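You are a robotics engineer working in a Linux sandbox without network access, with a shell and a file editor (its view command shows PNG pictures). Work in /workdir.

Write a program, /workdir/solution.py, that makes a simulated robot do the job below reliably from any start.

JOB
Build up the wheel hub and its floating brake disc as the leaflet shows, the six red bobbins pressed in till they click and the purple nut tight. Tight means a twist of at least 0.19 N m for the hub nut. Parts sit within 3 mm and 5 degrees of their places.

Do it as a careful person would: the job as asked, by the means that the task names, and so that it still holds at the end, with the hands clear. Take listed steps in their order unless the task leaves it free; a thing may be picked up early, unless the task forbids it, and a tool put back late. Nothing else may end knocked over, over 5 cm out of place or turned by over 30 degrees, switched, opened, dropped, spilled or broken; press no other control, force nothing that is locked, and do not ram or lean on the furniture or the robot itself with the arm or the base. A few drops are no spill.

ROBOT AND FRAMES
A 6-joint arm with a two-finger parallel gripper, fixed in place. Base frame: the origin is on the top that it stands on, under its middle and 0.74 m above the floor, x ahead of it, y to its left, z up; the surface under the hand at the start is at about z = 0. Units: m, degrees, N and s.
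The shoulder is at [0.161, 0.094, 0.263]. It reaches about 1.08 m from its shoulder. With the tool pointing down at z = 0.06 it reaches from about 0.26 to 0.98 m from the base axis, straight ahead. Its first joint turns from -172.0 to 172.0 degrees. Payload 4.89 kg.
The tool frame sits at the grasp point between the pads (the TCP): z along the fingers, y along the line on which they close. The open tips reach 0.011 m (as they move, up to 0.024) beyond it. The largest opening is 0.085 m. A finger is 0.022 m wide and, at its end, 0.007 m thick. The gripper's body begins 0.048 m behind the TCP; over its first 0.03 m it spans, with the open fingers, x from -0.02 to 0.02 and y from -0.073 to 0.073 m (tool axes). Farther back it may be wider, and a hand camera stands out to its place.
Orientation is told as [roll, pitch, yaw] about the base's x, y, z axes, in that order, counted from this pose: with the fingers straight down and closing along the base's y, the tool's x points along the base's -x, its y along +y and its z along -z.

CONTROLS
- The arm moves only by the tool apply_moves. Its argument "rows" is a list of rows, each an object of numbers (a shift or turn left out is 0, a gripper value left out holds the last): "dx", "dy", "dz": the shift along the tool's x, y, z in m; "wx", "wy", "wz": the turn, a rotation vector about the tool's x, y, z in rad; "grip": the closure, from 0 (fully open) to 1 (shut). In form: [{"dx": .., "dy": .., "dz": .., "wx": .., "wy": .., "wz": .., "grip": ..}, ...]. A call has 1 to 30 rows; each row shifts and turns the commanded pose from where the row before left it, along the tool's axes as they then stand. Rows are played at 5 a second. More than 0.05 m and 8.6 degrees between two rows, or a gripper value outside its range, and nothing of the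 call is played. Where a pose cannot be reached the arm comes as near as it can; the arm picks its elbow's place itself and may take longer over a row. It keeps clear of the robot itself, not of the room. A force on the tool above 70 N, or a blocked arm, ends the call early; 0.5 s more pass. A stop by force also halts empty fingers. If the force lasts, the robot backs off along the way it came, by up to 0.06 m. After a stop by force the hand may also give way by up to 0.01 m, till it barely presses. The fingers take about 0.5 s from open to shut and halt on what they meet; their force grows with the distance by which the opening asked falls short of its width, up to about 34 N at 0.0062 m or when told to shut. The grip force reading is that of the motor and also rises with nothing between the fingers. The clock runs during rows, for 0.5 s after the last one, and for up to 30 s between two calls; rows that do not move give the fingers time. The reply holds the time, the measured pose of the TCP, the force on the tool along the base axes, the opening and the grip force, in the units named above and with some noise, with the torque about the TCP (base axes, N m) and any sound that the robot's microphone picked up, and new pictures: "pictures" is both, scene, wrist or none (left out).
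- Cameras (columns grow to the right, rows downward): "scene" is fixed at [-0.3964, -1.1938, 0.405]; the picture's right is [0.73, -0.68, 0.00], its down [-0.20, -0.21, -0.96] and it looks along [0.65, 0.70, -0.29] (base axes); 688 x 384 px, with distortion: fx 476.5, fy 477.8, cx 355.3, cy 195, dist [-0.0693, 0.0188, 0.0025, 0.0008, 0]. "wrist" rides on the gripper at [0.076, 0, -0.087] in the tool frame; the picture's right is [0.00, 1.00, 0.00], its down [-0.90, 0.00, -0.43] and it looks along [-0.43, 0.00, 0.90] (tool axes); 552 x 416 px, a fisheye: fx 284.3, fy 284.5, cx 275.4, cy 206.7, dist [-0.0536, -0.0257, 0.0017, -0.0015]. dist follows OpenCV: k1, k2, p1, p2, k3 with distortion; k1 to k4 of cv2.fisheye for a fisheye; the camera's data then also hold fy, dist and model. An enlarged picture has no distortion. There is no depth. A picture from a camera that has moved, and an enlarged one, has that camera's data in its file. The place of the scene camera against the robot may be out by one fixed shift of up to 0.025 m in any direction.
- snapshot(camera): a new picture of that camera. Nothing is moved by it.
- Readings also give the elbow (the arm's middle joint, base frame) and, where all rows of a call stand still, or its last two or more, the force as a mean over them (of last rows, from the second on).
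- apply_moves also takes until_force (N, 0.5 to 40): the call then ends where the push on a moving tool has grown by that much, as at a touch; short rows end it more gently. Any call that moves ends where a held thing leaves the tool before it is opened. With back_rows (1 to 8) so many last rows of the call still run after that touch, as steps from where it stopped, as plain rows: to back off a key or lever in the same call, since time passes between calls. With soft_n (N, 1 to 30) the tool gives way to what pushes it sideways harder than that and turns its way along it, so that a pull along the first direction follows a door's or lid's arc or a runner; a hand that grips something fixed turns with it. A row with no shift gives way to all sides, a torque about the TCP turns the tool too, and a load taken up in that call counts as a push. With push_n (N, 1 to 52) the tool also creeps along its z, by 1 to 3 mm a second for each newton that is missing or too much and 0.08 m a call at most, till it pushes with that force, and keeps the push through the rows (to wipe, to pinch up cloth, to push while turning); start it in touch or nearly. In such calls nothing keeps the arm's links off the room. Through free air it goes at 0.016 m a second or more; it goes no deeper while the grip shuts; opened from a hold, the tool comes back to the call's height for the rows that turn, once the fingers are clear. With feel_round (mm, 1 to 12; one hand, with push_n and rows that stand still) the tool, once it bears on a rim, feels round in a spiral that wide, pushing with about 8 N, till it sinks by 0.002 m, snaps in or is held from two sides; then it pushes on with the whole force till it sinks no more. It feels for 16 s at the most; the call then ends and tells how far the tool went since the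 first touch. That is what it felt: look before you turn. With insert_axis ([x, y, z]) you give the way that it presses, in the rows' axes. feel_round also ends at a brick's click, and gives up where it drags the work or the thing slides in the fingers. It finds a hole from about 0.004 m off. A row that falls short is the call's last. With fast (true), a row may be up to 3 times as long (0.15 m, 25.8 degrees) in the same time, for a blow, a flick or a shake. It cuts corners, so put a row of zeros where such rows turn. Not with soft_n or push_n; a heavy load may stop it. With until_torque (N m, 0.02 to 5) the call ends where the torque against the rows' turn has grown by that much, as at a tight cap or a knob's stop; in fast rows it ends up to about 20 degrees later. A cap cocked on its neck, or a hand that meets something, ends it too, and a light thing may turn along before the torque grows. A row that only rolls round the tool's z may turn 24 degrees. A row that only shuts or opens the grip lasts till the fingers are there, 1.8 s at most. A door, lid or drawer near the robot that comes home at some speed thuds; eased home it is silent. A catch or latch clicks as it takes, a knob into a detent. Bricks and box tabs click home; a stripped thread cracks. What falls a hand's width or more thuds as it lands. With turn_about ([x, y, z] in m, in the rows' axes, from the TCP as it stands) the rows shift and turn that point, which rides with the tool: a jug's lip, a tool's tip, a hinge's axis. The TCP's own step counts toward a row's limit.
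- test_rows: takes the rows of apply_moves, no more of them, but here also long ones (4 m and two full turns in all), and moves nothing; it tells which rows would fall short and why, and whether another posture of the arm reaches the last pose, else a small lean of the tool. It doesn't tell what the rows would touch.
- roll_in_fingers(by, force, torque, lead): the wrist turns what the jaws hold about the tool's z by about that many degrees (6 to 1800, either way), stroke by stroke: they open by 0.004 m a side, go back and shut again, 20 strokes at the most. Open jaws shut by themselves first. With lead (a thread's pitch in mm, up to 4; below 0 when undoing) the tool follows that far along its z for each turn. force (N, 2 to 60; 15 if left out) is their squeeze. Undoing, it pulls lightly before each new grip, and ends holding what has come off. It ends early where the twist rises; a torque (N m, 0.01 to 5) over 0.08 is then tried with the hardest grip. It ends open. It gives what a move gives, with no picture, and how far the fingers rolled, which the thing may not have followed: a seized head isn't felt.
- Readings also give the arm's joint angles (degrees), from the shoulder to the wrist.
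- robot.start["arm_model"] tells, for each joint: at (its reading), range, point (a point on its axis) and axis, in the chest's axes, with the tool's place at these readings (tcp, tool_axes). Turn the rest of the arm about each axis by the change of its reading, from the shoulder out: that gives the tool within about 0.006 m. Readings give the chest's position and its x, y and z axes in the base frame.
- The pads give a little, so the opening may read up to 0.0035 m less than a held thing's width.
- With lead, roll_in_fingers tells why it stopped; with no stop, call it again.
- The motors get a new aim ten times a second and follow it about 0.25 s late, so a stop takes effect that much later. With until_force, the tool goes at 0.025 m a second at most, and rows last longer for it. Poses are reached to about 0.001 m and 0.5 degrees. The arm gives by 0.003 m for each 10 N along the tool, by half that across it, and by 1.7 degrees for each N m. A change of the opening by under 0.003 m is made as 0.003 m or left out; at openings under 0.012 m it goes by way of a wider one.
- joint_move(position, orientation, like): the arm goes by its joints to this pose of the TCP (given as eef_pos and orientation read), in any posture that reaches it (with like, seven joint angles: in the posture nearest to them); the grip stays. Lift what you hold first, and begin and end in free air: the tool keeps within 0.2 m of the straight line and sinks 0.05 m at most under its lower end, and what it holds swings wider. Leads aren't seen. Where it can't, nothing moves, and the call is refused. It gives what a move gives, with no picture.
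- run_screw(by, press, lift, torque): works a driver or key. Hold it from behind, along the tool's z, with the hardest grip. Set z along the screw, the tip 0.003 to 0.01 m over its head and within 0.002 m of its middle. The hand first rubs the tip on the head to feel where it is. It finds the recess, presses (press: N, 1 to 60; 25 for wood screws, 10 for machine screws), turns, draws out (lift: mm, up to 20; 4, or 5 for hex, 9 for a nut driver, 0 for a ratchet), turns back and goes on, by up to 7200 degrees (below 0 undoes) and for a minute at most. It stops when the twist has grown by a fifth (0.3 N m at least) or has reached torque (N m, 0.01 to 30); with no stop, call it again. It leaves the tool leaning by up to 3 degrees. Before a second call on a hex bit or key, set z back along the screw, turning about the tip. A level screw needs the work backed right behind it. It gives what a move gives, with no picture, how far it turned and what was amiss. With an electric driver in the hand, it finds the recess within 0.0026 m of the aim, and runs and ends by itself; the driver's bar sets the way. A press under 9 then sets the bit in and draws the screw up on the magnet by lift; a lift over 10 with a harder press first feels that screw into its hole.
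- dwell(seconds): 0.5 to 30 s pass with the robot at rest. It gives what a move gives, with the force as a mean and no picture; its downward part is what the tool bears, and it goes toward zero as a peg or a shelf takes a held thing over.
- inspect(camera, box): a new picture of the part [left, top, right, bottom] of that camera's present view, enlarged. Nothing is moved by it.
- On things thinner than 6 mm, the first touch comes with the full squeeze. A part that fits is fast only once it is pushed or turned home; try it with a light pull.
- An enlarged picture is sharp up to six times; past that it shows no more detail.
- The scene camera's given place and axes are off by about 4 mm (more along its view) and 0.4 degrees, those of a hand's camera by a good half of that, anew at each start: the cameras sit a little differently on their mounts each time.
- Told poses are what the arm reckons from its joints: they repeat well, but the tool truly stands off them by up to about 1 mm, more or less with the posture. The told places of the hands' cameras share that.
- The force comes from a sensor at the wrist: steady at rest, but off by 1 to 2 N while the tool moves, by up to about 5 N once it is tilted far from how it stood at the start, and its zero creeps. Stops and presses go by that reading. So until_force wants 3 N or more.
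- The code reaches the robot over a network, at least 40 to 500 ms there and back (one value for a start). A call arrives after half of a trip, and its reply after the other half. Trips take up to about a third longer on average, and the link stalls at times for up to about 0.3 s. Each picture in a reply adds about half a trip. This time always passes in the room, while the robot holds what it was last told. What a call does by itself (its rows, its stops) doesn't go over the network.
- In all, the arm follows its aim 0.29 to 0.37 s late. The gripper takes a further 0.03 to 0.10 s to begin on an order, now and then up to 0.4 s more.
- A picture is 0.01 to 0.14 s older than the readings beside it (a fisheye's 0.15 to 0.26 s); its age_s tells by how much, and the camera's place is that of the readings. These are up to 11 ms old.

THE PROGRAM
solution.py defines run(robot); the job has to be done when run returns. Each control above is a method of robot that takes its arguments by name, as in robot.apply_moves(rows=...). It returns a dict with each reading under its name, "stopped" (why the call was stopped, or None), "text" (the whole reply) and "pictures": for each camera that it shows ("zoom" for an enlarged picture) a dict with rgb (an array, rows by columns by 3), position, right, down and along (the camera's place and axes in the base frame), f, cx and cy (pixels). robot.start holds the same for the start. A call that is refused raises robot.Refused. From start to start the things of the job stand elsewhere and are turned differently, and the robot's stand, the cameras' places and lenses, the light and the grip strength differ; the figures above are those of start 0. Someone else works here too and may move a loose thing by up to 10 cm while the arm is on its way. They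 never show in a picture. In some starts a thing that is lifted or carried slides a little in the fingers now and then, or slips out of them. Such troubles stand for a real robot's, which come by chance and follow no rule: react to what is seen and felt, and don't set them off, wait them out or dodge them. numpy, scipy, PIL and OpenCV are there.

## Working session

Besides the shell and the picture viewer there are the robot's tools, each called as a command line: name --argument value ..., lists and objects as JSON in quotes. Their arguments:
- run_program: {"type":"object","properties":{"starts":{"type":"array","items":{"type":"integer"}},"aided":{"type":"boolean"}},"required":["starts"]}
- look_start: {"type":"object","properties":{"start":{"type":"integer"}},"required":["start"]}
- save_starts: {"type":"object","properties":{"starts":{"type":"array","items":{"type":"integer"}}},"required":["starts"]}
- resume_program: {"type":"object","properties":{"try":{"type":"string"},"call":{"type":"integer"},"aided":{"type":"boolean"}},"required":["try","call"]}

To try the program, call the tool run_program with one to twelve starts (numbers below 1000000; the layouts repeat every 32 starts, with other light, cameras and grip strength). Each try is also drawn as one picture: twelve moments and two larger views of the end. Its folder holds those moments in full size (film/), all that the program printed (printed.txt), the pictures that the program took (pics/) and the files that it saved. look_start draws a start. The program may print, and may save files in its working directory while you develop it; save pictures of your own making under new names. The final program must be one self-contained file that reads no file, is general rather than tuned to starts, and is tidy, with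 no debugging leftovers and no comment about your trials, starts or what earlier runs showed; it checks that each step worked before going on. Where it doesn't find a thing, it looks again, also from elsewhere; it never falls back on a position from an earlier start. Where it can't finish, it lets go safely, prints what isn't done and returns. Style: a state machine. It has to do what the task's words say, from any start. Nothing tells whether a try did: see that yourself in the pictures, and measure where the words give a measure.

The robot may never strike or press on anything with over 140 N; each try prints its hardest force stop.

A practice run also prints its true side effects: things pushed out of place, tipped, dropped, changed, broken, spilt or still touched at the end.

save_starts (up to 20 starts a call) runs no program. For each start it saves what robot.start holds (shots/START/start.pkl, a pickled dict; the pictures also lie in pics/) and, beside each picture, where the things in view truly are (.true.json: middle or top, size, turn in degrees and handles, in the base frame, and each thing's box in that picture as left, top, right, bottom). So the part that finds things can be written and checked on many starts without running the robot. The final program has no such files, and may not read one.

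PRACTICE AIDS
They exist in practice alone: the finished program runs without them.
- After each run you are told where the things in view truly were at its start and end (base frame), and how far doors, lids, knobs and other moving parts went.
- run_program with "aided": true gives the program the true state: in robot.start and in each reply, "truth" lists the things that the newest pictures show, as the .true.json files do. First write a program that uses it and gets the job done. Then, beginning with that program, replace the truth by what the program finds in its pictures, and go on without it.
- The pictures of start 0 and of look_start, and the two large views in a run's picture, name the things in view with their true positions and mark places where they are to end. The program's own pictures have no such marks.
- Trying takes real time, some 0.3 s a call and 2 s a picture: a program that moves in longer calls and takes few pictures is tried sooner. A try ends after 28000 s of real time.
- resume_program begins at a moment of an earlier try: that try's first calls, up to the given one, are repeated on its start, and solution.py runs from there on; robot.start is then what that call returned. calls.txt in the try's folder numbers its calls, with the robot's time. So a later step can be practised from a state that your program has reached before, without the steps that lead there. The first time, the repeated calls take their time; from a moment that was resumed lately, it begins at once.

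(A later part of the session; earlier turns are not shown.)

```bash
cd /workdir && cat my/src/g_plan.py
```

```text
# ---------------------------------------------------------------------------------------------
# What stands where, and planning round it
# ---------------------------------------------------------------------------------------------

HOVER = 0.04                # the hand takes its last look this far short of a grasp
LEAST_ROOM = 1.2 * MM       # between the hand and anything that it is not to touch
TRAVEL_ROOM = 14 * MM
TRAVEL_HEIGHT = 0.035       # of the lowest point that moves across the table
DISC_SAG = 3.7              # of the disc when it is held by its rim


@dataclass(eq=False)
class Part:
    shape: Shape
    pose: Pose
    examined: bool = False
    fitted: bool = False

    @property
    def solids(self):
        any_way_round = self.shape is BOBBIN and not self.examined
        return placed([tube(0, 14, (0, 30))] if any_way_round else self.shape.solids, self.pose)

    @property
    def middle(self):
        return self.pose(Z * self.shape.height / 2)


@dataclass
class Bench:
    """What is known to stand on the table."""
    hub: Pose
    furniture: dict = field(default_factory=dict)
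    parts: list = field(default_factory=list)
    edge: np.ndarray = None

    @property
    def level(self):
        return self.hub.p[2]

    def solids(self, *without):
        solids = STAND + placed(HUB.solids + STUDS.solids + [WALL], self.hub)
        for shape, pose in self.furniture.items():
            solids += placed(shape.solids, pose)
        return solids + [solid for part in self.parts if part not in without for solid in part.solids]

    def loose(self, shape=None):
        return [part for part in self.parts if not part.fitted and shape in (None, part.shape)]

    def fitted(self, shape=None):
        return [part for part in self.parts if part.fitted and shape in (None, part.shape)]

    def from_hub(self, point):
        return level_distance(point, self.hub.p)

    def from_edge(self, point):
        return cv2.pointPolygonTest(self.edge, (float(point[0]), float(point[1])), True)

    def crowds_hub(self, part):
        """Whether a part lies where the fitted disc would keep the hand from it."""
        return self.from_hub(part.middle) < DISC.radius + max(part.shape.radius, 0.024) + 0.012

    def seats(self, shape):
        """The poses in which a part of this kind counts as fitted next."""
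        if shape is CARRIER:
            return [self.hub.shifted(36 * MM * Z).spun(a) for a in (30, 150, 270)]
        if shape is DISC:
            return [flat_pose(self.hub.p + 41 * MM * Z, self.fitted(CARRIER)[0].pose.yaw + a) for a in range(0, 360, 60)]
        if shape is BOBBIN:
            disc = self.fitted(DISC)[0].pose
            holes = [disc(HOLE_CIRCLE * bearing_to(a)) - 6 * MM * Z for a in range(0, 360, 60)]
            places = [hole for hole in holes if all(level_distance(hole, b.pose.p) > 0.02 for b in self.fitted(BOBBIN))]
        else:
            stack = sum(part.shape.height for part in self.fitted() if part.shape not in (DISC, BOBBIN))
            places = [self.hub.p + (36 * MM + stack) * Z]
        return [flat_pose(place, a) for place in places for a in range(0, 360, 15)]

    def is_seated(self, part):
        """Whether a part sits in its place; a bobbin may still want its press, the nut its turns."""
        proud, tilt = {BOBBIN: (3.5 * MM, 10), NUT: (9 * MM, 6)}.get(part.shape, (1.5 * MM, 2.5))
        yaw = {CARRIER: 2.5, DISC: 0.7}.get(part.shape, 360)
        return part.pose.tilt < tilt and any(
            level_distance(part.pose.p, seat.p) < 2 * MM and -2 * MM < part.pose.p[2] - seat.p[2] < proud
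            and abs(wrap(part.pose.yaw - seat.yaw)) < yaw for seat in self.seats(part.shape))

    def free_spots(self, part, count=5):
        """Places on the table, nearest first, with room for a part and for the fingers round it."""
        steps = np.arange(-0.6, 0.6, 0.02)
        spots = np.array([self.hub((x, y, 0)) for x in steps for y in steps])
        room = np.min([distance_to_any(self.solids(part), spots + z * Z, 0.2) for z in (0.01, 0.06)], axis=0)
        radius = max(part.shape.radius, 0.02)
        cost = np.linalg.norm(spots - part.middle, axis=1) + 8 * np.maximum(0, radius + 0.06 - room)
        good = (room > radius + 0.025) & (np.linalg.norm(spots - self.hub.p, axis=1) > radius + 0.15)
        chosen, whole = [part.middle], Room(self, part)
        for spot in spots[good][np.argsort(cost[good])]:
            above = [Pose(spot + z * Z, tool_axes(heading(spot))) for z in (0.03, 0.15)]
            if (self.from_edge(spot) > radius + 0.07 and all(math.dist(spot, other) > 0.05 for other in chosen)
                    and all(posture(tool).strain < 0.25 and whole.for_hand(tool, WIDE_OPEN) > 0.01 for tool in above[::-1])):
                chosen.append(spot)
                if len(chosen) > count:
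                    break
        return chosen[1:]

    def lift_over(self, pose):
        """How far a part has to rise from a pose to be free to travel."""
        round_spindle = self.from_hub(pose.p) < 0.045 and pose.p[2] > self.level + 0.03
        return self.level + SPINDLE_TOP + 10 * MM - pose.p[2] if round_spindle else HOVER - 10 * MM


@dataclass
class Load:
    """A part in the hand; grip is its pose in the tool's frame."""
    part: Part
    grip: Pose

    def tool_for(self, pose):
        return pose @ self.grip.inverse()


@dataclass
class Berth:
    """A tool pose with room for the fingers to open, and the way in or out."""
    tool: Pose
    opening: float
    back: np.ndarray
    cost: float

    @property
    def hover(self):
        return self.tool.shifted(self.back)


class Room:
    """The free space on a bench, with some of its parts left out."""

    def __init__(self, bench, *without):
        self.bench, self.level, self.solids = bench, bench.level, bench.solids(*without)

    def for_hand(self, tool, opening, most_strain=1.0):
        """The least gap round the hand and the arm; negative if they cannot be there."""
        stance = posture(tool)
        tips, rest, extra = hand_skin(round(opening / MM))
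        tips, rest, balls = tool(tips), tool(rest), stance.balls
        if stance.strain >= most_strain or tips[:, 2].min() < self.level + 0.6 * MM:
            return -1.0
        gaps = [np.minimum(distance_to_any(self.solids, points, enough), points[:, 2] - self.level) - size
                for points, size, enough in ((rest, extra, 0.025), (balls[:, :3], balls[:, 3], 0.09))]
        return min(distance_to_any(self.solids, tips, 0.02).min(), *(gap.min() for gap in gaps))

    def for_load(self, tool, load):
        return distance_to_any(self.solids, (tool @ load.grip)(load.part.shape.skin), 0.02).min() if load else 1.0

    def berth(self, tool, width, backs):
        """The best way for the fingers to come to something of this width or to leave it, or None."""
        shut, best = self.for_hand(tool, width), None
        if shut < LEAST_ROOM:
            return None
        for (rank, back), gap in itertools.product(enumerate(backs), (7 * MM, 4.5 * MM, 2.5 * MM)):
            room = shut
            for share in np.linspace(0, 1, 2 + int(np.linalg.norm(back) / 0.015)):
                if room >= LEAST_ROOM:
                    room = min(room, self.for_hand(tool.shifted(share * back), width + 2 * gap))
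            cost = 3 * max(0, 7 - min(room, gap) / MM) + max(0, 7 - gap / MM) + 2 * rank
            if room >= LEAST_ROOM and (best is None or cost < best.cost):
                best = Berth(tool, width + 2 * gap, back, cost)
            if best and best.opening > width + 2 * min(gap, room) - MM:
                break
        return best

    def way_out(self, tool, load):
        """The tool poses that lift a part clear, sliding it first if something overhangs it, or None."""
        pose, width = load.part.pose, load.part.shape.width
        least = min(2.5 * MM, distance_to_any(self.solids, pose(load.part.shape.skin)).min() - 0.7 * MM)
        lift, eased = self.bench.lift_over(pose) * Z, load.tool_for(pose.shifted(4.5 * MM * Z))
        slides = [far * MM * bearing_to(a) for far in (15, 30, 50, 80) for a in range(0, 360, 30)]
        for slide in [0 * Z] + slides:
            path = [eased, eased.shifted(slide), eased.shifted(slide + lift)]
            poses = traced(path, 5 * MM, 5)[::-1]
            if (self.for_load(path[-1], load) > 3 * MM and all(self.for_load(p, load) >= least for p in poses)
                    and all(self.for_hand(p, width) >= LEAST_ROOM / 2 for p in poses[::2])):
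                return [tool] + (path if slide.any() else path[::2])
        return None

    def routes(self, start, end, opening, load=None):
        """Clear paths from one tool pose to another, the lowest and shortest first."""
        def gap(tool):
            return min(self.for_hand(tool, opening, most_strain), self.for_load(tool, load))

        def clear(tool):
            """Room is to grow with the distance from either end."""
            return gap(tool) >= min(TRAVEL_ROOM, *(room - 1 * MM + 0.15 * tool.distance_to(at) for at, room in ends))

        def raised(tool, height):
            points = [tool(hand_skin(round(opening / MM))[0])] + ([(tool @ load.grip)(load.part.shape.skin)] if load else [])
            return tool.shifted(max(0, self.level + height - np.vstack(points)[:, 2].min()) * Z)

        most_strain = max(1.0, posture(start).strain + 0.1)
        ends = [(start, max(gap(start), -2 * MM)), (end, max(gap(end), 0))]
        outward = unit(((start.p + end.p) / 2 - BASE_AXIS) * [1, 1, 0])
        detours = [0 * Z] + [far * (turn(Z, a) @ outward) for far in (0.1, 0.2) for a in (0, 90, 180, 270)]
        # An option has a height, a detour and a manner: both ends rise to the height, or only the far or the near one.
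        options = itertools.product([0, 0.02, 0.04, 0.065, 0.095, 0.14, 0.2, 0.28], detours, (0.5, 0, 1))
        for rise, detour, manner in sorted(options, key=lambda o: o[0] + np.linalg.norm(o[1]) + 0.06 * (o[2] != 0.5)):
            a, b = raised(start, TRAVEL_HEIGHT + rise * (manner > 0)), raised(end, TRAVEL_HEIGHT + rise * (manner < 1))
            via = raised(Pose((a.p + b.p) / 2 + detour, glide(a, b, [manner])[0].R), TRAVEL_HEIGHT + rise)
            path = ([start] + [a] * (a.distance_to(start) > MM) + [via] * bool(detour.any() or manner != 0.5)
                    + [b] * (b.distance_to(end) > MM) + [end])
            if all(posture(tool).strain < most_strain for tool in path[1:]):
                if all(map(clear, traced(path, 0.06, 35)[1:])) and all(map(clear, traced(path, 12 * MM, 7)[1:])):
                    yield path

    def viewpoints(self, here, target, radius, distance, slants, taken=()):
        """Tool poses, best first, that show a place from a side unlike those of the poses already taken."""
        marks = target + 4 * MM * Z + circle(radius / MM, 0, count=8)[:, :3]
        here_yaw, options = posture(here).yaw, []
        for yaw, (rank, slant), farther in itertools.product(range(0, 360, 15), enumerate(slants), (0, 0.05, 0.11)):
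            axes = tool_axes(yaw, CAMERA_SLANT - slant)
            eye = target + (distance + farther) * (turn(Z, yaw) @ turn(Y, -slant) @ Z)
            tool = Pose(eye - axes @ CAMERA_PLACE, axes)
            stance = posture(tool)
            if stance.strain < 0.9:
                alike = sum(max(0, 75 - abs(wrap(yaw - other.yaw))) for other in taken)
                cost = 2 * alike + 15 * rank + 400 * farther + 40 * stance.strain + 0.12 * abs(stance.yaw - here_yaw)
                options.append((cost, eye, tool))

        def judged(cost, eye, tool):
            if self.for_hand(tool, WIDE_OPEN) < TRAVEL_ROOM or self.for_hand(tool, 0) < 5 * MM or tool.p[2] < self.level + 0.06:
                return None
            return cost + 150 * (1 - in_sight(eye, marks, self.solids).mean()), tool

        return best_first(options, judged, 60)


def best_first(options, judged, patience):
    """Goes through (cost, ...) options lazily, weighing a few at a time.

    judged gives an option's full cost and what to yield for it, or nothing to rule it out.
    """
    waiting, order = [], itertools.count()
    for option in sorted(options, key=lambda option: option[0]):
        while waiting and (waiting[0][0] <= option[0] or len(waiting) >= patience):
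            yield heapq.heappop(waiting)[2]
        verdict = judged(*option)
        if verdict:
            heapq.heappush(waiting, (verdict[0], next(order), verdict[1]))
    while waiting:
        yield heapq.heappop(waiting)[2]


def lean_of(tool):
    return angle_between(tool.axis, -Z)


def grip_frames(part):
    """Frames on a part: the fingertips reach down to the origin and close along the y axis."""
    pose, shape = part.pose, part.shape
    if shape is DISC:
        pinch = Pose((0, 87 * MM, shape.tip_level))
        return [(pose.spun(a) @ pinch).spun(flip) for a in range(0, 360, 60) for flip in (0, 180)]
    if pose.tilt < 40:
        return [(pose @ Pose(shape.tip_level * Z)).spun(a) for a in range(0, 360, 15)]
    if shape is not BOBBIN:
        return []
    if pose.tilt > 140:
        return [Pose(pose(18.3 * MM * Z), swing(Z, -pose.axis)).spun(a) for a in range(0, 360, 15)]
    return [flat_pose(pose(BOBBIN_HEAD) - depth * MM * Z, heading(pose.axis) + flip) for depth in (6.8, 4.5) for flip in (0, 180)]


def grasp_tool(frame, lean, width, cornered=0.27):
    """The tool pose for a grip frame. A leaning hand takes the part near the low corner of its pads."""
    along_pad = np.clip(cornered * lean, -8, 8) * MM
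    axes = tool_axes(0, lean)
    raised = (PAD_HALF_WIDTH - abs(along_pad)) * abs(np.sin(np.radians(lean)))
    return frame @ Pose(raised * Z - axes @ [-along_pad, 0, tip_reach(width)], axes)


def load_of(part, tool):
    """How a part will sit in the hand once it is lifted."""
    pose = part.pose
    if part.shape is DISC:
        pinch = tool(8 * MM * Z)
        sag = Pose(pinch, turn(unit(np.cross(Z, pose.p - pinch)), DISC_SAG))
        pose = sag @ pose.shifted(-pinch)
    return Load(part, tool.inverse() @ pose)


def resting_poses(load, tool, spots, righting):
    """Poses in which to set a part down. To right a bobbin that is on its head, it is toppled first."""
    pose = tool @ load.grip
    toppling = righting and pose.tilt > 140
    axes = (turn(tool.R[:, 1], 72) if toppling else swing(pose.axis, Z) if righting else np.eye(3)) @ pose.R
    lift = -(load.part.shape.skin @ axes[2]).min() + (3.5 * MM if toppling else 0)
    return [Pose(spot + lift * Z, turn(Z, a) @ axes) for spot in spots for a in range(0, 360, 20)]


def placings(room, load, here, goals, most_lean, patience):
    """The goals, best first, at which the hand has room to let go, each with its berth."""
    def judged(cost, goal, tool):
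        backs = [room.bench.lift_over(goal) * Z]
        berth = room.berth(tool, load.part.shape.width, backs)
        return berth and (cost + berth.cost, (goal, berth))

    options, here_yaw = [], posture(here).yaw
    for goal in goals:
        tool = load.tool_for(goal)
        stance = posture(tool) if lean_of(tool) <= most_lean else None
        if stance and stance.strain < 0.9:
            cost = 20 * stance.strain + 0.03 * abs(stance.yaw - here_yaw) + 30 * here.distance_to(tool)
            options.append((cost, goal, tool))
    return best_first(options, judged, patience)


@dataclass
class Errand:
    """A part that is to be fitted, or else set down at one of some spots."""
    part: Part
    spots: list = None
    righting: bool = True

    def placings(self, room, load, tool, patience=30):
        if self.spots is not None:
            return placings(room, load, tool, resting_poses(load, tool, self.spots, self.righting), 66, patience)
        most_lean = 42 if self.part.shape is DISC else 13
        return placings(room, load, tool, room.bench.seats(self.part.shape), most_lean, patience)

    def grasps(self, room, here):
        """The berths, best first, from which the part can be lifted and brought to a goal."""
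        part, here_yaw = self.part, posture(here).yaw
        turning = self.righting and part.pose.tilt > 40
        if turning:
            leans = [(lean, cornered) for lean in (-8, -15, -28, -35, -45, 45) for cornered in (0.1, 0.17)]
        else:
            leans = [(lean, 0.27) for lean in range(-40, 61, 10)]
        options = []
        for frame, (lean, cornered) in itertools.product(grip_frames(part), leans):
            tool = grasp_tool(frame, lean, part.shape.width, cornered)
            stance = posture(tool)
            if stance.strain < 0.9:
                options.append((abs(lean) * (0.2 if turning else 1) + 20 * stance.strain + 0.02 * abs(stance.yaw - here_yaw), tool))

        def judged(cost, tool):
            load = load_of(part, tool)
            berth = room.berth(tool, part.shape.width, [-HOVER * tool.axis, HOVER * Z][:1 + (lean_of(tool) > 5)])
            placing = berth and next(self.placings(room, load, tool, 1), None)
            path = placing and room.way_out(tool, load)
            return path and (cost + berth.cost + 200 * level_distance(path[1].p, path[-1].p), berth)

        return best_first(options, judged, 12)
```

```bash
cd /workdir && cat my/src/h_arm.py my/src/i_assembly.py
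```

```text
# ---------------------------------------------------------------------------------------------
# Guarded motion
# ---------------------------------------------------------------------------------------------

ROWS_PER_CALL = 30
REST_ROWS = 3
STIFFNESS = 2700            # N/m, of the arm along its tool


class Hitch(Exception):
    """A step did not go as it should, so what is known has to be checked again."""


def rows_through(start, poses):
    rows = []
    for before, after in zip([start] + poses, poses):
        step = np.r_[(after.p - before.p) @ before.R, before.rotation_to(after)]
        rows.append(dict(zip(("dx", "dy", "dz", "wx", "wy", "wz"), step.round(7).tolist())))
    return rows


class Arm:
    """The robot with what it last told. tool is the measured pose, aim the commanded one."""

    def __init__(self, robot):
        self.robot, self.mount, self.load, self.heard = robot, np.zeros(6), None, ""
        self.note(robot.start)
        self.aim = self.tool
        self.first_view = self.view(robot.start["pictures"]["wrist"])

    def note(self, reply):
        """Takes in a reply. Gives why its call was stopped, or None."""
        axes = Rotation.from_euler("xyz", reply["orientation"], degrees=True).as_matrix() @ FINGERS_DOWN
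        self.tool, self.opening = Pose(reply["eef_pos"], axes), reply["opening"]
        self.force = np.array(reply.get("mean force", reply["contact_force"]))
        self.heard += "".join(line for line in reply["text"].splitlines() if line.startswith("heard"))
        return reply["stopped"]

    def view(self, picture):
        return View(picture, self.tool, max(self.opening, 0), self.mount)

    def wide_look(self):
        return self.view(self.robot.snapshot(camera="wrist")["pictures"]["wrist"])

    def close_look(self, points):
        """An enlarged picture that takes in these points."""
        uv = self.first_view.project((self.first_view.tool @ self.tool.inverse())(points))
        half = np.clip(np.ptp(uv, axis=0).max() / 2 + 4, 46, 135)
        centre = np.clip((uv.min(0) + uv.max(0)) / 2, half + 1, np.array(self.first_view.rgb.shape[1::-1]) - half - 1)
        corners = np.r_[centre - half, centre + half].round().astype(int).tolist()
        return self.view(self.robot.inspect(camera="wrist", box=corners)["pictures"]["zoom"])

    def play(self, poses, **options):
        """Goes through poses, one to a row. Gives why it was stopped early, or None."""
        for first in range(0, len(poses), ROWS_PER_CALL):
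            batch = poses[first:first + ROWS_PER_CALL]
            stopped = self.note(self.robot.apply_moves(rows=rows_through(self.aim, batch), **options))
            self.aim = batch[-1]
            if stopped:
                on_line = "row's line" in stopped and self.aim.angle_to(self.tool) < 2
                self.aim = Pose(self.tool.p, self.aim.R) if on_line else self.tool
                if self.load and "left the tool" in stopped:
                    self.lose_load()
                return stopped
        return None

    def lose_load(self):
        load, part, self.load = self.load, self.load.part, None
        part.pose, part.examined = flat_pose(self.tool(load.grip.p) * [1, 1, 0]), False
        raise Hitch(f"the {part.shape.name} slipped out of the fingers")

    def set_opening(self, opening):
        if abs(opening - self.opening) > 2 * MM or self.load:
            self.note(self.robot.apply_moves(rows=[{"grip": closure(opening)}]))

    def reaches(self, path):
        rows = rows_through(self.aim, traced([self.aim] + path, 1, 50)[1:])
        return len(rows) <= ROWS_PER_CALL and "fall short" not in self.robot.test_rows(rows=rows)["text"]

    def travel(self, path):
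        """Goes through free air, easing in and out of each leg of a path."""
        shift, degrees = (0.03, 5.5) if not self.load else (0.014, 3.5) if self.load.part.shape is DISC else (0.022, 5)
        batches = [[]]
        for start, end in zip([self.aim] + path, path):
            count = steps_between(start, end, shift, degrees) + 1
            t = np.arange(1, count + 1) / count
            leg = glide(start, end, t * t * (3 - 2 * t)) + [end] * (REST_ROWS if end is path[-1] else 1)
            if len(batches[-1]) + len(leg) > ROWS_PER_CALL:
                batches.append([])
            batches[-1] += leg
        for batch in filter(None, batches):
            stopped = self.play(batch)
            if stopped or self.tool.distance_to(self.aim) > 12 * MM or self.tool.angle_to(self.aim) > 4:
                self.aim = self.tool
                raise Hitch(f"the arm did not get through ({stopped or 'it fell short'})")
        if self.tool.distance_to(self.aim) > 2 * MM:
            self.aim = self.tool
            self.play([self.aim.toward(path[-1], 0.5)] + [path[-1]] * REST_ROWS)

    def align(self, target, point, within=0.45 * MM, degrees=2.0):
        """Takes up the arm's play, so that a point of the tool comes where a target pose has it."""
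        for attempt in range(5):
            turning = attempt < 2 and self.tool.angle_to(target) > degrees
            miss = target(point) - self.tool(point)
            if not turning and np.linalg.norm(miss * [1, 1, 0.4]) < within:
                return
            axes = target.R @ self.tool.R.T @ self.aim.R if turning else self.aim.R
            aim = Pose(self.aim(point) + 0.8 * miss - axes @ point, axes)
            self.play(traced([self.aim, aim], 8 * MM, 3)[1:] + [aim] * (REST_ROWS - 1))

    def feel(self, step, force, pace=4 * MM):
        """Moves straight, unless it meets this force. Gives whether it did."""
        count = min(math.ceil(np.linalg.norm(step) / pace) + 1, ROWS_PER_CALL - REST_ROWS)
        poses = [self.aim.shifted(step * k / count) for k in range(1, count + 1)]
        return self.play(poses + poses[-1:] * (REST_ROWS - 1), until_force=force) is not None

    def feel_to(self, target, point, force, pace=4 * MM):
        return self.feel(target(point) - self.tool(point), force, pace)


# ---------------------------------------------------------------------------------------------
# The job, as a state machine
# ---------------------------------------------------------------------------------------------

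LEAFLET_ORDER = [CARRIER, DISC] + [BOBBIN] * 6 + [TOOTHED_RING, BEARING, SPACER, BEARING, NUT]
OVERVIEW = [(-0.2, 0.23), (0.08, 0.26), (0.02, -0.03), (-0.2, -0.06), (-0.18, -0.36), (0.15, -0.35)]   # from the hub
IN_HAND = np.array([3 * MM, 1 * MM, 1.5 * MM, 1.5, 4, 4])   # play of a held part; y is the closing line, z the part's axis
LAST_CHECKS = {CARRIER: (16 * MM,), DISC: (11 * MM, 6 * MM), BOBBIN: (17 * MM, 12 * MM)}    # heights over the seat
MOST_TRIES = 24             # at one step of the leaflet
MOST_HITCHES = 7
NUT_TORQUE, NUT_PITCH, NUT_TRAVEL = 0.3, 1.5, 6.5 * MM


def around(point, radius):
    return point + radius * np.vstack([np.eye(3), -np.eye(3)])


class Assembly:
    """Each state is a method that does one step, checks it and gives the next state."""

    def __init__(self, robot):
        self.robot, self.arm = robot, Arm(robot)
        self.bench, self.overviews, self.calibrated = None, [], False
        self.part, self.fitting, self.errand, self.goal, self.berth = None, False, None, None, None
        self.tries = self.hitches = 0
        self.trouble = None

    def run(self):
        state = self.seek_hub
        while state:
            try:
                state = state()
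            except (Hitch, self.robot.Refused) as hitch:
                print(f"Hitch in {state.__name__}: {hitch}")
                self.hitches += 1
                self.trouble = hitch
                if state == self.withdraw:
                    state = self.report
                else:
                    state = self.recover if self.bench and self.hitches < MOST_HITCHES else self.withdraw

    # States: getting to know the bench

    def seek_hub(self):
        arm, seen = self.arm, spot_carrier(View(self.robot.start["pictures"]["scene"]))
        azimuth = heading(arm.tool.p if seen is None else seen)
        halfway = azimuth + wrap(heading(arm.tool.p) - azimuth) / 2
        arm.travel([Pose(0.46 * bearing_to(halfway) + 0.38 * Z, tool_axes(halfway))])
        for out, yaw in itertools.product((0.42, 0.52), (0, 50, -50, 100, -100)):
            lookout = Pose(out * bearing_to(azimuth) + 0.36 * Z, tool_axes(azimuth + yaw))
            if arm.reaches([lookout]):
                arm.travel([lookout])
                hub = find_hub([arm.wide_look()], 0.55 * bearing_to(azimuth))
                if hub:
                    self.bench = Bench(hub, {LEAFLET: hub @ Pose(0.14 * X), BOARD: hub @ Pose(-0.15 * X)})
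                    return self.survey
        raise Hitch("the hub jig is not to be seen")

    def survey(self):
        """Looks over the whole table, each time from other sides."""
        bench, before = self.bench, self.overviews
        self.overviews = []
        for index, (x, y) in enumerate(OVERVIEW):
            if self.go_to_view(bench.hub((x, y, 0)), 0.08, 0.4, (20, 6, 34), [view.tool for view in before[index:index + 1]]):
                self.overviews.append(self.arm.wide_look())
        if not self.overviews:
            raise Hitch("there is no way to look over the table")
        self.find_furniture()
        return self.take_stock if self.calibrated else self.calibrate

    def calibrate(self):
        """Finds the hub jig exactly, and with it how the camera sits on the hand."""
        bench, views = self.bench, []
        for slants in ((44, 34), (6, 16), (44, 34), (6, 16), (26, 16)):
            if self.go_to_view(bench.hub(0.04 * Z), 0.06, 0.26, slants, [view.tool for view in views]):
                views.append(self.arm.close_look(bench.hub(HUB.outline[:, :3])))
        hub, _ = fit_shape(self.overviews, HUB, bench.hub, ON_A_LEVEL, windows=(6, 4, 2))
        hub, share = fit_shape(views, HUB, hub, ANY_WAY * [1, 1, 1, 0, 0, 1], bench.solids()[:len(STAND)],
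                               windows=(5, 3, 1.5, 0.9, 0.6), mount=self.arm.mount)
        if len(views) < 3 or share < GOOD_FIT:
            raise Hitch("the hub jig did not show clearly")
        bench.hub, self.calibrated = hub, True
        self.find_furniture()
        return self.take_stock

    def take_stock(self):
        bench, views = self.bench, self.overviews
        known, bench.parts = bench.loose(), bench.fitted()
        for shape, pose in find_loose_parts(views, bench, Counter(LEAFLET_ORDER[len(bench.parts):])):
            found = Part(shape, pose)
            same = [part for part in known if part.shape is shape and part.examined and level_distance(part.middle, found.middle) < 6 * MM]
            bench.parts.append(same[0] if same and same[0] not in bench.parts else found)
        for disc in bench.loose(DISC):
            if DISC_REST not in bench.furniture:
                bench.furniture[DISC_REST] = find_disc_rest(views, disc.pose)[0]
        return self.choose

    # States: one part

    def choose(self):
        """Takes the leaflet's next part, or first one that the disc would cover."""
        bench = self.bench
        if len(bench.fitted()) == len(LEAFLET_ORDER):
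            return self.withdraw
        shape = LEAFLET_ORDER[len(bench.fitted())]
        crowding = [part for part in bench.loose() if shape in (CARRIER, DISC) and part.shape not in (CARRIER, DISC) and bench.crowds_hub(part)]
        candidates = crowding or bench.loose(shape)
        if not candidates:
            raise Hitch(f"no {shape.name} is to be seen")
        self.part, self.fitting = min(candidates, key=lambda part: bench.from_hub(part.middle)), not crowding
        return self.examine

    def examine(self):
        self.count_try()
        self.measure(self.part)
        if self.fitting and self.bench.is_seated(self.part):
            return {BOBBIN: self.press, NUT: self.tighten}.get(self.part.shape, self.accept)
        return self.approach

    def approach(self):
        """Goes to the best grasp from which the part can be fitted, or else laid out better."""
        arm, bench, part = self.arm, self.bench, self.part
        spots = bench.free_spots(part)
        if part.pose.tilt > 40:
            errands = [Errand(part, spots), Errand(part, spots, righting=False)]
        else:
            errands = [Errand(part), Errand(part, spots)] if self.fitting else [Errand(part, spots)]
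        room = Room(bench, part)
        for errand in errands:
            for berth in itertools.islice(errand.grasps(room, arm.aim), 6):
                if self.go_to(berth.hover, berth.opening, then=[berth.tool]):
                    self.errand, self.berth = errand, berth
                    return self.pick
        neighbours = sorted((other for other in bench.loose() if other is not part), key=lambda other: math.dist(other.middle, part.middle) - other.shape.radius)
        for other in neighbours[:3]:
            if any(next(errand.grasps(Room(bench, part, other), arm.aim), None) for errand in errands):
                if not other.examined and other.shape is BOBBIN:
                    self.measure(other)
                    return self.approach
                self.part, self.fitting = other, False
                return self.examine
        raise Hitch(f"there is no way to take the {part.shape.name}")

    def pick(self):
        arm, part, berth = self.arm, self.part, self.berth
        room, tip = Room(self.bench, part), tip_reach(part.shape.width) * Z
        view = arm.close_look(around(berth.tool(tip) if part.shape is DISC else part.middle, part.shape.radius + 8 * MM))
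        pose, share = refit([view], part.shape, part.pose, ON_A_LEVEL * [1, 1, 0, 0, 0, 0.1], room.solids)
        if share < GOOD_FIT or pose.distance_to(part.pose) > 3 * MM:
            raise Hitch(f"the {part.shape.name} is no longer where it was")
        tool, part.pose = berth.tool.shifted(pose.p - part.pose.p), pose
        arm.align(tool.shifted(berth.back), tip, 1 * MM)
        arm.feel_to(tool, tip, 5)
        if math.dist(arm.tool(tip), tool(tip)) < 2.5 * MM:
            arm.align(tool, tip, 0.7 * MM)
            arm.set_opening(0)
            load = load_of(part, arm.tool)
            path = room.way_out(arm.aim, load) or room.way_out(tool, load_of(part, tool))
            if path and abs(arm.opening - part.shape.width + 1 * MM) < 3.5 * MM:
                arm.load = load
                arm.travel(path[1:])
                return self.carry
            arm.set_opening(berth.opening)
        arm.travel([berth.hover])
        part.examined = False
        raise Hitch(f"the fingers did not get hold of the {part.shape.name}")

    def carry(self):
        """Brings the part over its goal and sees how it then sits in the fingers."""
        arm, room = self.arm, Room(self.bench, self.part)
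        for _ in range(3):
            for self.goal, self.berth in itertools.islice(self.errand.placings(room, arm.load, arm.aim), 8):
                if self.go_to(self.berth.hover, then=[self.berth.tool]):
                    break
            else:
                raise Hitch(f"there is no way to put the {self.part.shape.name} down")
            if not self.check_grip():
                return self.lower
        raise Hitch(f"the {self.part.shape.name} keeps shifting in the fingers")

    def lower(self):
        """Lowers the part onto its goal by feel. A bobbin is only let go once it is well inside its hole."""
        arm, part, goal = self.arm, self.part, self.goal
        seating, load = self.errand.spots is None, arm.load
        within = 0.45 * MM if seating else 2 * MM
        degrees = 0.5 if seating and part.shape in (CARRIER, DISC) else 2.0

        def over(height):
            return load.tool_for(goal.shifted(height * Z)), load.grip.p

        checks = LAST_CHECKS.get(part.shape, ()) if seating else ()
        arm.align(*over(self.berth.back[2]), 2 * within if part.shape in (BOBBIN, DISC) else within, degrees)
        for index, height in enumerate(checks):
            self.slide_down(*over(height))
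            if index == 0 and part.shape is not CARRIER:
                goal = self.sight(goal)
            arm.align(*over(height), within, degrees)
        if self.slide_down(*over(4 * MM)):
            arm.feel_to(*over(-1.5 * MM), 5, pace=0.7 * MM)
        part.pose = arm.tool @ load.grip
        if seating and part.shape is BOBBIN:
            if part.pose.p[2] > goal.p[2] + 5 * MM:
                arm.travel([self.berth.hover])
                self.count_try()
                return self.carry
            self.let_go()
            part.pose = goal
            return self.press
        self.let_go()
        part.examined = False
        return self.examine if seating else self.choose

    def press(self):
        """Presses a bobbin with the shut fingertips, harder and harder until it clicks."""
        arm, part = self.arm, self.part
        seat = min(self.bench.seats(BOBBIN), key=part.pose.distance_to)
        head = np.r_[part.pose.p[:2], seat.p[2] + BOBBIN.height]
        room, here = Room(self.bench, part), posture(arm.aim).yaw
        tools = [Pose(head + tip_reach(0) * Z, tool_axes(yaw)) for yaw in range(0, 360, 15)]
        tools = [tool for tool in tools if posture(tool).strain < 0.8 and room.for_hand(tool, 0.03) > 4 * MM]
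        for tool in sorted(tools, key=lambda tool: abs(posture(tool).yaw - here))[:4]:
            if self.go_to(tool.shifted(0.016 * Z), 0, then=[tool]):
                break
        else:
            raise Hitch("there is no way to press the bobbin")
        above, resting, arm.heard = arm.aim, arm.force[2], ""
        arm.align(above, tip_reach(0) * Z, 0.8 * MM)
        arm.feel(-0.019 * Z, 4, pace=1.5 * MM)
        while "snap" not in arm.heard and arm.force[2] - resting < 48 and arm.aim.p[2] > tool.p[2] - 0.025:
            deeper = arm.aim.shifted(-9 / STIFFNESS * Z)
            arm.play([arm.aim.toward(deeper, 0.5)] + [deeper] * REST_ROWS)
        clicked = "snap" in arm.heard and arm.tool.p[2] < tool.p[2] + 2 * MM
        arm.travel([above])
        if not clicked:
            self.measure(part)
            if part.pose.p[2] > seat.p[2] + 0.6 * MM:
                return self.examine
        return self.accept

    def tighten(self):
        """Rolls the nut down in the fingers until it takes the torque, and sees that it has come down."""
        arm, part = self.arm, self.part
        seat = self.bench.seats(NUT)[0]
        frames = [flat_pose(seat.p + (part.pose.p[2] - seat.p[2] + 4 * MM) * Z, yaw) for yaw in range(0, 360, 10)]
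        tool = min((grasp_tool(frame, 0, NUT.width) for frame in frames), key=lambda tool: abs(posture(tool).yaw - heading(seat.p) + 15))
        if not self.go_to(tool.shifted(HOVER * Z), NUT.width + 0.014, then=[tool]):
            raise Hitch("there is no way to turn the nut")
        arm.feel_to(tool, 0 * Z, 5)
        arm.align(tool, tip_reach(NUT.width) * Z, 0.6 * MM)
        for _ in range(3):
            stopped = arm.note(self.robot.roll_in_fingers(by=1800, force=15, torque=NUT_TORQUE, lead=NUT_PITCH))
            if stopped or arm.tool.p[2] < tool.p[2] - NUT_TRAVEL - 1 * MM:
                break
        arm.aim = arm.tool
        arm.travel([arm.aim.shifted(HOVER * Z)])
        part.pose = part.pose.shifted((arm.tool.p[2] - HOVER - tool.p[2]) * Z)
        self.measure(part)
        if stopped and "torque" in stopped and part.pose.p[2] < seat.p[2] + 2 * MM:
            return self.accept
        return self.examine

    def accept(self):
        self.part.fitted = True
        self.tries = self.hitches = 0
        return self.choose

    # States: trouble, and the end

    def recover(self):
        if self.arm.load:
            self.set_down()
        if self.arm.tool.p[2] < self.bench.level + 0.2:
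            self.go_to(self.arm.aim.shifted(0.07 * Z), self.arm.opening)
        return self.survey

    def withdraw(self):
        """Leaves the hand empty, open and well clear of the work."""
        arm = self.arm
        if arm.load:
            self.set_down()
        if self.bench:
            self.go_to_view(self.bench.hub(-0.08 * X), 0.05, 0.42, (25, 10))
        return self.report

    def report(self):
        left = LEAFLET_ORDER[len(self.bench.fitted()) if self.bench else 0:]
        if left:
            print(f"Not finished: {self.trouble}. Not fitted: {', '.join(shape.name for shape in left)}.")
        else:
            print("The hub is built up: all six bobbins have clicked and the nut is tight.")

    # Steps that several states share

    def count_try(self):
        self.tries += 1
        if self.tries > MOST_TRIES:
            self.hitches = MOST_HITCHES
            raise Hitch(f"the {self.part.shape.name} would not go in place")

    def go_to(self, tool, opening=None, then=()):
        """Travels to a tool pose from which the poses in then are in reach. Gives whether it found a way."""
        arm = self.arm
        narrowest = arm.opening if arm.load else min(arm.opening, opening)
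        room = Room(self.bench, arm.load and arm.load.part)
        for path in itertools.islice(room.routes(arm.aim, tool, narrowest, arm.load), 3):
            if arm.reaches(path[1:] + list(then)):
                if not arm.load:
                    arm.set_opening(narrowest)
                arm.travel(path[1:])
                if not arm.load:
                    arm.set_opening(opening)
                return True
        return False

    def go_to_view(self, target, radius, distance, slants, taken=(), subject=None):
        options = Room(self.bench, subject).viewpoints(self.arm.aim, target, radius, distance, slants, taken)
        return any(self.go_to(tool, WIDE_OPEN) for tool in itertools.islice(options, 6))

    def find_furniture(self):
        bench = self.bench
        for shape in (LEAFLET, BOARD):
            expected = bench.furniture[shape]
            pose, share = find_furniture(self.overviews, shape, flat_pose([*expected.p[:2], bench.level], expected.yaw), STAND)
            if share > GOOD_FIT:
                bench.furniture[shape] = pose

    def measure(self, part):
        """Finds a part's pose from two sides, and from more if those do not show it clearly."""
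        shape, views = part.shape, []
        distance = 0.17 + max(0, shape.radius - 0.04) * 1.7
        slants = (42, 52, 30) if shape is BOBBIN else (28, 42, 14)
        part.examined = False
        for _ in range(3):
            if self.go_to_view(part.middle, shape.radius, distance, slants, [view.tool for view in views], part):
                views.append(self.arm.close_look(around(part.middle, shape.radius + 14 * MM)))
            if len(views) >= 2:
                pose, share = recognise(views, shape, part.pose, self.bench.level, self.bench.solids(part))
                if share > GOOD_FIT:
                    part.pose, part.examined = flat_pose(pose.p, pose.yaw) if pose.tilt < 1.2 else pose, True
                    return
        raise Hitch(f"the {shape.name} is not where it was seen")

    def check_grip(self, also=()):
        """Looks how the part sits in the fingers. Gives whether it has shifted much, and keeps the views."""
        arm, shape = self.arm, self.part.shape
        if arm.opening < shape.width - 6 * MM:
            arm.lose_load()
        expected = arm.tool @ arm.load.grip
        centre = arm.tool(8 * MM * Z) if shape is DISC else expected(shape.height / 2 * Z)
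        self.grip_views = [arm.close_look(np.vstack([around(centre, shape.radius + 8 * MM), *also]))]
        if shape is DISC:
            self.grip_views.append(arm.wide_look())
        across = unit(np.cross(arm.tool.R[:, 1], expected.axis))
        axes = np.array([across, np.cross(expected.axis, across), expected.axis]).T
        play = IN_HAND * [1, 1, 1, 1, 1, shape.period > 0]
        pose, share = refit(self.grip_views, shape, expected, play, self.bench.solids(self.part), axes)
        if share < GOOD_FIT:
            raise Hitch(f"the {shape.name} does not sit well in the fingers")
        arm.load.grip = arm.tool.inverse() @ pose
        return pose.distance_to(expected) > 3 * MM or angle_between(pose.axis, expected.axis) > 3

    def sight(self, goal):
        """Corrects a goal from one look at both the held part and what it is to go into."""
        bench, arm = self.bench, self.arm
        if self.part.shape is BOBBIN:
            shape, expected, without = HOLE, flat_pose(goal.p + 10 * MM * Z), bench.fitted(DISC)
        else:
            shape, expected, without = CARRIER, bench.fitted(CARRIER)[0].pose, bench.fitted(CARRIER)
        self.check_grip(also=[around(expected.p, 8 * MM)] if shape is HOLE else [])
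        solids = bench.solids(self.part, *without) + placed(self.part.shape.solids, arm.tool @ arm.load.grip)
        pose, share = fit_shape(self.grip_views, shape, expected, ON_A_LEVEL * [1, 1, 0, 0, 0, 0], solids, windows=(1.5, 0.9, 0.6))
        return goal.shifted(pose.p - expected.p) if share > GOOD_FIT else goal

    def slide_down(self, target, point):
        """Lowers the held part, giving way sideways where it catches. Gives whether it got there."""
        arm, resting = self.arm, self.arm.force
        for _ in range(4):
            step = target(point) - arm.tool(point)
            if step[2] > -0.5 * MM or not arm.feel(step[2] * Z, 7):
                return True
            push = (arm.force - resting) * [1, 1, 0]
            arm.play([arm.aim.shifted(np.clip(push / (2 * STIFFNESS), -MM, MM) + 0.5 * MM * Z)] * REST_ROWS)
        return False

    def let_go(self):
        arm = self.arm
        arm.set_opening(self.berth.opening)
        arm.load = None
        arm.travel([arm.aim.shifted(self.berth.back + (self.berth.tool.p[2] - arm.aim.p[2]) * Z)])

    def set_down(self):
        """Puts the held part on a free spot, feeling for the table."""
        arm, part = self.arm, self.arm.load.part
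        room = Room(self.bench, part)
        lift = self.bench.lift_over(arm.tool @ arm.load.grip)
        if lift > 0:
            arm.travel([arm.aim.shifted(lift * Z)])
        for righting in (True, False):
            for goal, self.berth in itertools.islice(Errand(part, self.bench.free_spots(part), righting).placings(room, arm.load, arm.aim), 6):
                if self.go_to(self.berth.hover, then=[self.berth.tool]):
                    arm.feel(-self.berth.back - 1 * MM * Z, 4, pace=2 * MM)
                    part.pose, part.examined = goal, False
                    return self.let_go()
        raise Hitch(f"there is nowhere to put the {part.shape.name} down")


def run(robot):
    Assembly(robot).run()
```

```bash
cd /workdir && cat my/build.py my/rec.py my/replay.py my/ed.py my/moves.py; ls runs | tail -8; ls my
```

```text
import glob,sys
"""build.py [final | resume RUN CALL [state [stop]]]"""
src=''.join(open(f).read() for f in sorted(glob.glob('/workdir/my/src/*.py')))
if sys.argv[1:]!=['final']: src+=open('/workdir/my/rec.py').read()
if sys.argv[1:2]==['resume']:
    from replay import *
    m=replay(sys.argv[2],int(sys.argv[3]))
    g={}; exec(open('/workdir/my/rec.py').read().split('def _pack')[1].split('def _unpack')[0].join(['def _pack','']),g)
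    R=dict(bench=g['_pack'](m.A.bench),mount=m.A.arm.mount.tolist(),state=(sys.argv[4:5] or ['recover'])[0],stop=int((sys.argv[5:6] or [0])[0]))
    src=src.replace('_RESUME = None','_RESUME = '+repr(R)); print(len(m.A.bench.fitted()),'fitted')
open('/workdir/solution.py','w').write(src); compile(src,'solution.py','exec'); print(len(src.splitlines()),'lines')


# ======================= development only =======================
import pickle as _pk, time as _tm
_RESUME = None
_TRUTH = []
def _ps(p): return f"({p.p[0]*1000:.1f},{p.p[1]*1000:.1f},{p.p[2]*1000:.1f})y{p.yaw:.1f}t{p.tilt:.1f}"
class _Rec:
    def __init__(s, robot):
        s.r, s.start, s.Refused, s.log, s.n, s.t = robot, robot.start, robot.Refused, [], 0, 0
        s.keep('start', {}, robot.start)
    def keep(s, name, kw, r):
        q = dict(r); q['pictures'] = {c: {k: v for k, v in p.items() if k != 'rgb'} for c, p in (r.get('pictures') or {}).items()}
        s.log.append((name, kw, q))
    def __getattr__(s, name):
        def call(**kw):
            r = getattr(s.r, name)(**kw); s.keep(name, kw, r); s.n += 1; s.t = r.get('time', s.t)
            if r.get('truth') and r.get('pictures'): _TRUTH[:] = r['truth']
            heard = [l for l in r['text'].splitlines() if l.startswith('heard')]
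            if name == 'test_rows':
                pass
            elif r.get('stopped') or heard or name == 'roll_in_fingers':
                print(f"      #{s.n} p={r['eef_pos']} F={r['contact_force']} M={r['moment']}", (r['stopped'] or '')[:70], *heard)
            return r
        return call
def _wrap():
    g = globals()
    def state(name):
        f = getattr(Assembly, name)
        def w(self):
            t = _tm.process_time(); n = self.robot.n
            if name not in ('choose', 'accept', 'pick', 'report'): print(f"#{n} {self.robot.t:.0f}s {name} {self.part.shape.name if self.part else ''}")
            r = f(self)
            if name == 'calibrate': print('   hub', _ps(self.bench.hub), 'mount', (self.arm.mount[:3]*1000).round(1), np.degrees(self.arm.mount[3:]).round(2))
            if name == 'take_stock':
                inv = self.bench.hub.inverse()
                print('  ', ' '.join(f"{p.shape.name[:4]}{(p.pose.p*1000).round().astype(int).tolist()}".replace(', ', ',') for p in self.bench.loose()))
                print('  ', *[f"{k.name} {_ps(inv @ v)}" for k, v in self.bench.furniture.items()])
            if name == 'approach' and r == self.pick: print(f"   {'fit' if self.errand.spots is None else 'park'} lean {lean_of(self.berth.tool):.0f} yaw {self.berth.tool.yaw:.0f} open {self.berth.opening*1000:.0f} cost {self.berth.cost:.0f}")
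            if name == 'lower': print('   left at', _ps(self.part.pose), 'goal', _ps(self.goal))
            if _tm.process_time() - t > 12: print(f'   cpu {_tm.process_time() - t:.0f}s')
            return r
        w.__name__ = name; setattr(Assembly, name, w)
    for name in 'seek_hub survey calibrate take_stock choose examine approach pick carry lower press tighten accept recover withdraw report'.split(): state(name)
    def fit(name):
        f = g[name]
        def w(views, shape, pose, *a, **k):
            r = f(views, shape, pose, *a, **k)
            d = (r[0].p - pose.p) * 1000
            e = ''
            mid = r[0](Z * shape.height / 2)
            T = [t for t in _TRUTH if shape.name.split()[-1] in t['name'] and ('spacer' in t['name']) == (shape is SPACER) and math.dist(t['centre'], mid) < 0.03]
            if T:
                t = min(T, key=lambda t: math.dist(t['centre'], mid)); e = f" err={((mid - t['centre']) * 1000).round(1).tolist()}".replace(', ', ',')
            print(f"   {name[:3]} {shape.name[:4]} {_ps(r[0])} d={d.round(1).tolist()} a={angle_between(r[0].axis, pose.axis):.1f} s={r[1]:.2f}".replace(', ', ',') + e)
            if _HOOK: _HOOK(name, views, shape, pose, r, a, k)
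            return r
        g[name] = w
    fit('recognise'); fit('refit')
    f = Assembly.sight
    def sight(self, goal):
        r = f(self, goal); print('   sight', ((r.p - goal.p) * 1000).round(2)); return r
    Assembly.sight = sight
_HOOK = None
_wrap()
def _pack(b):
    P = lambda p: (p.p.tolist(), p.R.tolist())
    return (P(b.hub), {k.name: P(v) for k, v in b.furniture.items()}, [(p.shape.name, P(p.pose), p.examined, p.fitted) for p in b.parts], b.edge.tolist())
def _unpack(s):
    S = {v.name: v for v in globals().values() if isinstance(v, Shape)}; P = lambda p: Pose(p[0], np.array(p[1]))
    return Bench(P(s[0]), {S[k]: P(v) for k, v in s[1].items()}, [Part(S[n], P(p), e, f) for n, p, e, f in s[2]], np.array(s[3], np.float32))
def _begin(r):
    A = Assembly(r)
    if _RESUME:
        A.bench, A.calibrated = _unpack(_RESUME['bench']), True
        A.arm.mount[:] = _RESUME['mount']
        A.seek_hub = getattr(A, _RESUME['state'])
        if _RESUME.get('stop'):
            acc = A.accept
            def accept():
                n = acc(); return A.report if len(A.bench.fitted()) >= _RESUME['stop'] else n
            A.accept = accept
    return A
def run(robot):
    import sys, io
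    if _RESUME:
        s = dict(robot.dwell(seconds=0.5)); s['pictures'] = robot.snapshot(camera='wrist')['pictures']; robot.start = s
    r = _Rec(robot)
    out, sys.stdout = sys.stdout, io.StringIO()
    try: _begin(r).run()
    finally:
        t, sys.stdout = sys.stdout.getvalue(), out
        open('dev.txt', 'w').write(t)
        print(' | '.join(l[9:70] if l[0] == 'H' else l[:60] for l in t.splitlines() if l[:1] in 'HNT' and l)[-500:])
        _pk.dump(r.log, open('log.pkl', 'wb'))
"""replay.py RUN [src]: feeds a try's replies to its own solution.py (or to the present source); keeps every fit in FITS."""
from dev import *
import io,contextlib,os
class End(Exception): pass
def load_log(run):
    log=pickle.load(open(f'/workdir/runs/{run}/log.pkl','rb'))
    files=sorted(glob.glob(f'/workdir/runs/{run}/pics/*.png'),key=lambda f:(int(os.path.basename(f).split('_')[0]),f))
    it=iter(files)
    for n,(name,kw,r) in enumerate(log):
        for c in sorted(r['pictures']):
            f=next(it); assert f.endswith(c+'.png'),(f,c,n); r['pictures'][c]['file']=f
    return log
def with_rgb(r):
    for p in r['pictures'].values():
        if 'rgb' not in p: p['rgb']=cv2.imread(p['file'])[...,::-1].copy()
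    return r
class Replay:
    class Refused(Exception): pass
    def __init__(s,log,upto): s.log,s.n,s.upto=log,0,upto; s.start=with_rgb(log[0][2])
    def __getattr__(s,name):
        def call(**kw):
            s.n+=1
            if s.n>=len(s.log) or s.n>s.upto: raise End('end')
            if s.log[s.n][0]!=name: raise End(f'out of step at {s.n}: {name} vs {s.log[s.n][0]}')
            return with_rgb(s.log[s.n][2])
        return call
def replay(run,upto=10**6,present=False,quiet=True):
    src=''.join(open(f).read() for f in sorted(glob.glob('/workdir/my/src/*.py')))+open('/workdir/my/rec.py').read() if present else open(f'/workdir/runs/{run}/solution.py').read()
    m=types.ModuleType('rp'); sys.modules['rp']=m; exec(compile(src,'rp.py','exec'),m.__dict__)
    m.FITS=[]; rec=m._Rec(Replay(load_log(run),upto)); m._HOOK=lambda *a:m.FITS.append((rec.n,)+a)
    m.A=m._begin(rec) if hasattr(m,"_begin") else m.Assembly(rec)
    with contextlib.redirect_stdout(io.StringIO() if quiet else sys.stdout):
        try: m.A.run()
        except Exception as e: print(repr(e),file=sys.stderr)
    return m
def views_at(run,ns,mount=None):
    """the pictures of these calls as views of the present source"""
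    log=load_log(run); out=[]
    if mount is None:
        t=re.search(r'mount \[(.*?)\] \[(.*?)\]',open(glob.glob(f'/workdir/runs/{run}/[dp][er][vi]*.txt')[0]).read()); mount=np.r_[np.array(t[1].split(),float)/1000,np.radians(np.array(t[2].split(),float))]
    for n in ns:
        r=[x[2] for x in log[:n+1] if 'eef_pos' in x[2] and x[0]=='apply_moves' or x[0] in('start','roll_in_fingers')][-1]
        out.append(View(list(with_rgb(log[n][2])['pictures'].values())[-1],tool_of(r),r['opening'],mount))
    return out
def pics(run): return [(n,os.path.basename(p['file'])) for n,(a,k,r) in enumerate(load_log(run)) for p in r['pictures'].values()]
def calls(run,a,b):
    for n,(name,kw,r) in enumerate(load_log(run)):
        if a<=n<=b:
            if name=='apply_moves':
                rows=kw['rows']; s=sum(np.array([x.get(k,0) for k in('dx','dy','dz')]) for x in rows)*1000
                print(n,len(rows),s.round(1),rows[0].get('grip',''),kw.get('until_force',''),r['eef_pos'],r['orientation'],r['contact_force'],r['opening'],r['grasp_force'],(r['stopped'] or '')[:40])
            else: print(n,name)
def overlay(m,fits,out='my/a.png',cols=4,size=400):
    ims=[]
    for n,name,views,shape,pose,r,a,k in fits:
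        sh=getattr(sol,[x for x in dir(sol) if isinstance(getattr(sol,x),Shape) and getattr(sol,x).name==shape.name][0])
        for v in views:
            im=draw(v,[(sh,r[0])]); cv2.putText(im,f'#{n} {name} {r[1]:.2f}',(6,22),0,.7,(255,255,255),2); ims.append(im)
    mont(ims,out,cols,size)
def sub(f,a,b):
    p='/workdir/my/src/'+f if not f.startswith('my/') else '/workdir/'+f
    s=open(p).read(); assert s.count(a)==1,(f,s.count(a),a); open(p,'w').write(s.replace(a,b))
def between(f,a,b,new):
    """replace from the start of a up to (not including) b"""
    p='/workdir/my/src/'+f if not f.startswith('my/') else '/workdir/'+f
    s=open(p).read(); assert s.count(a)==1,(f,s.count(a),a); i=s.index(a); j=s.index(b,i+1) if b else len(s); open(p,'w').write(s[:i]+new+s[j:])
"""moves.py RUN: when each thing truly moved (aided runs)."""
from replay import *
log=load_log(sys.argv[1]); known=[]
for n,(name,kw,r) in enumerate(log):
    for t in (r.get('truth') or []) if r['pictures'] else []:
        if len(sys.argv)>2 and sys.argv[2] not in t['name']: continue
        k=[q for q in known if q[0]['name']==t['name'] and math.dist(q[0]['centre'],t['centre'])<0.003 and abs(q[0].get('tilt',0)-t.get('tilt',0))<8]
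        if k: k[0][2]=n
        else: known.append([t,n,n])
for t,a,b in known:
    if b>a+8 or t['centre'][2]<0.02: print(t['name'][-8:],t['centre'],t.get('tilt'),a,b)
014_start9
015_start1
016_start1
017_start1
018_start1
018_start11
018_start2
018_start5
a.png
b.png
b0.png
b1.png
b2.png
b3.png
b4.png
b5.png
ba.py
ba2.py
ba3.py
ba_hub.py
base.py
build.py
c.png
d.png
dev.py
e1.py
e2.py
e3.py
e4.py
e5.py
e6.py
ed.py
fits_018_start1.pkl
fits_018_start11.pkl
fits_018_start2.pkl
fits_018_start5.pkl
hand.py
hubpar.pkl
keepfits.py
layouts.png
layouts.py
m0.png
m1.png
mont.py
moves.py
reach.py
reach2.py
reach_pts.pkl
rec.py
replay.py
src
t.py
t2.py
t3.py
tp.py
```

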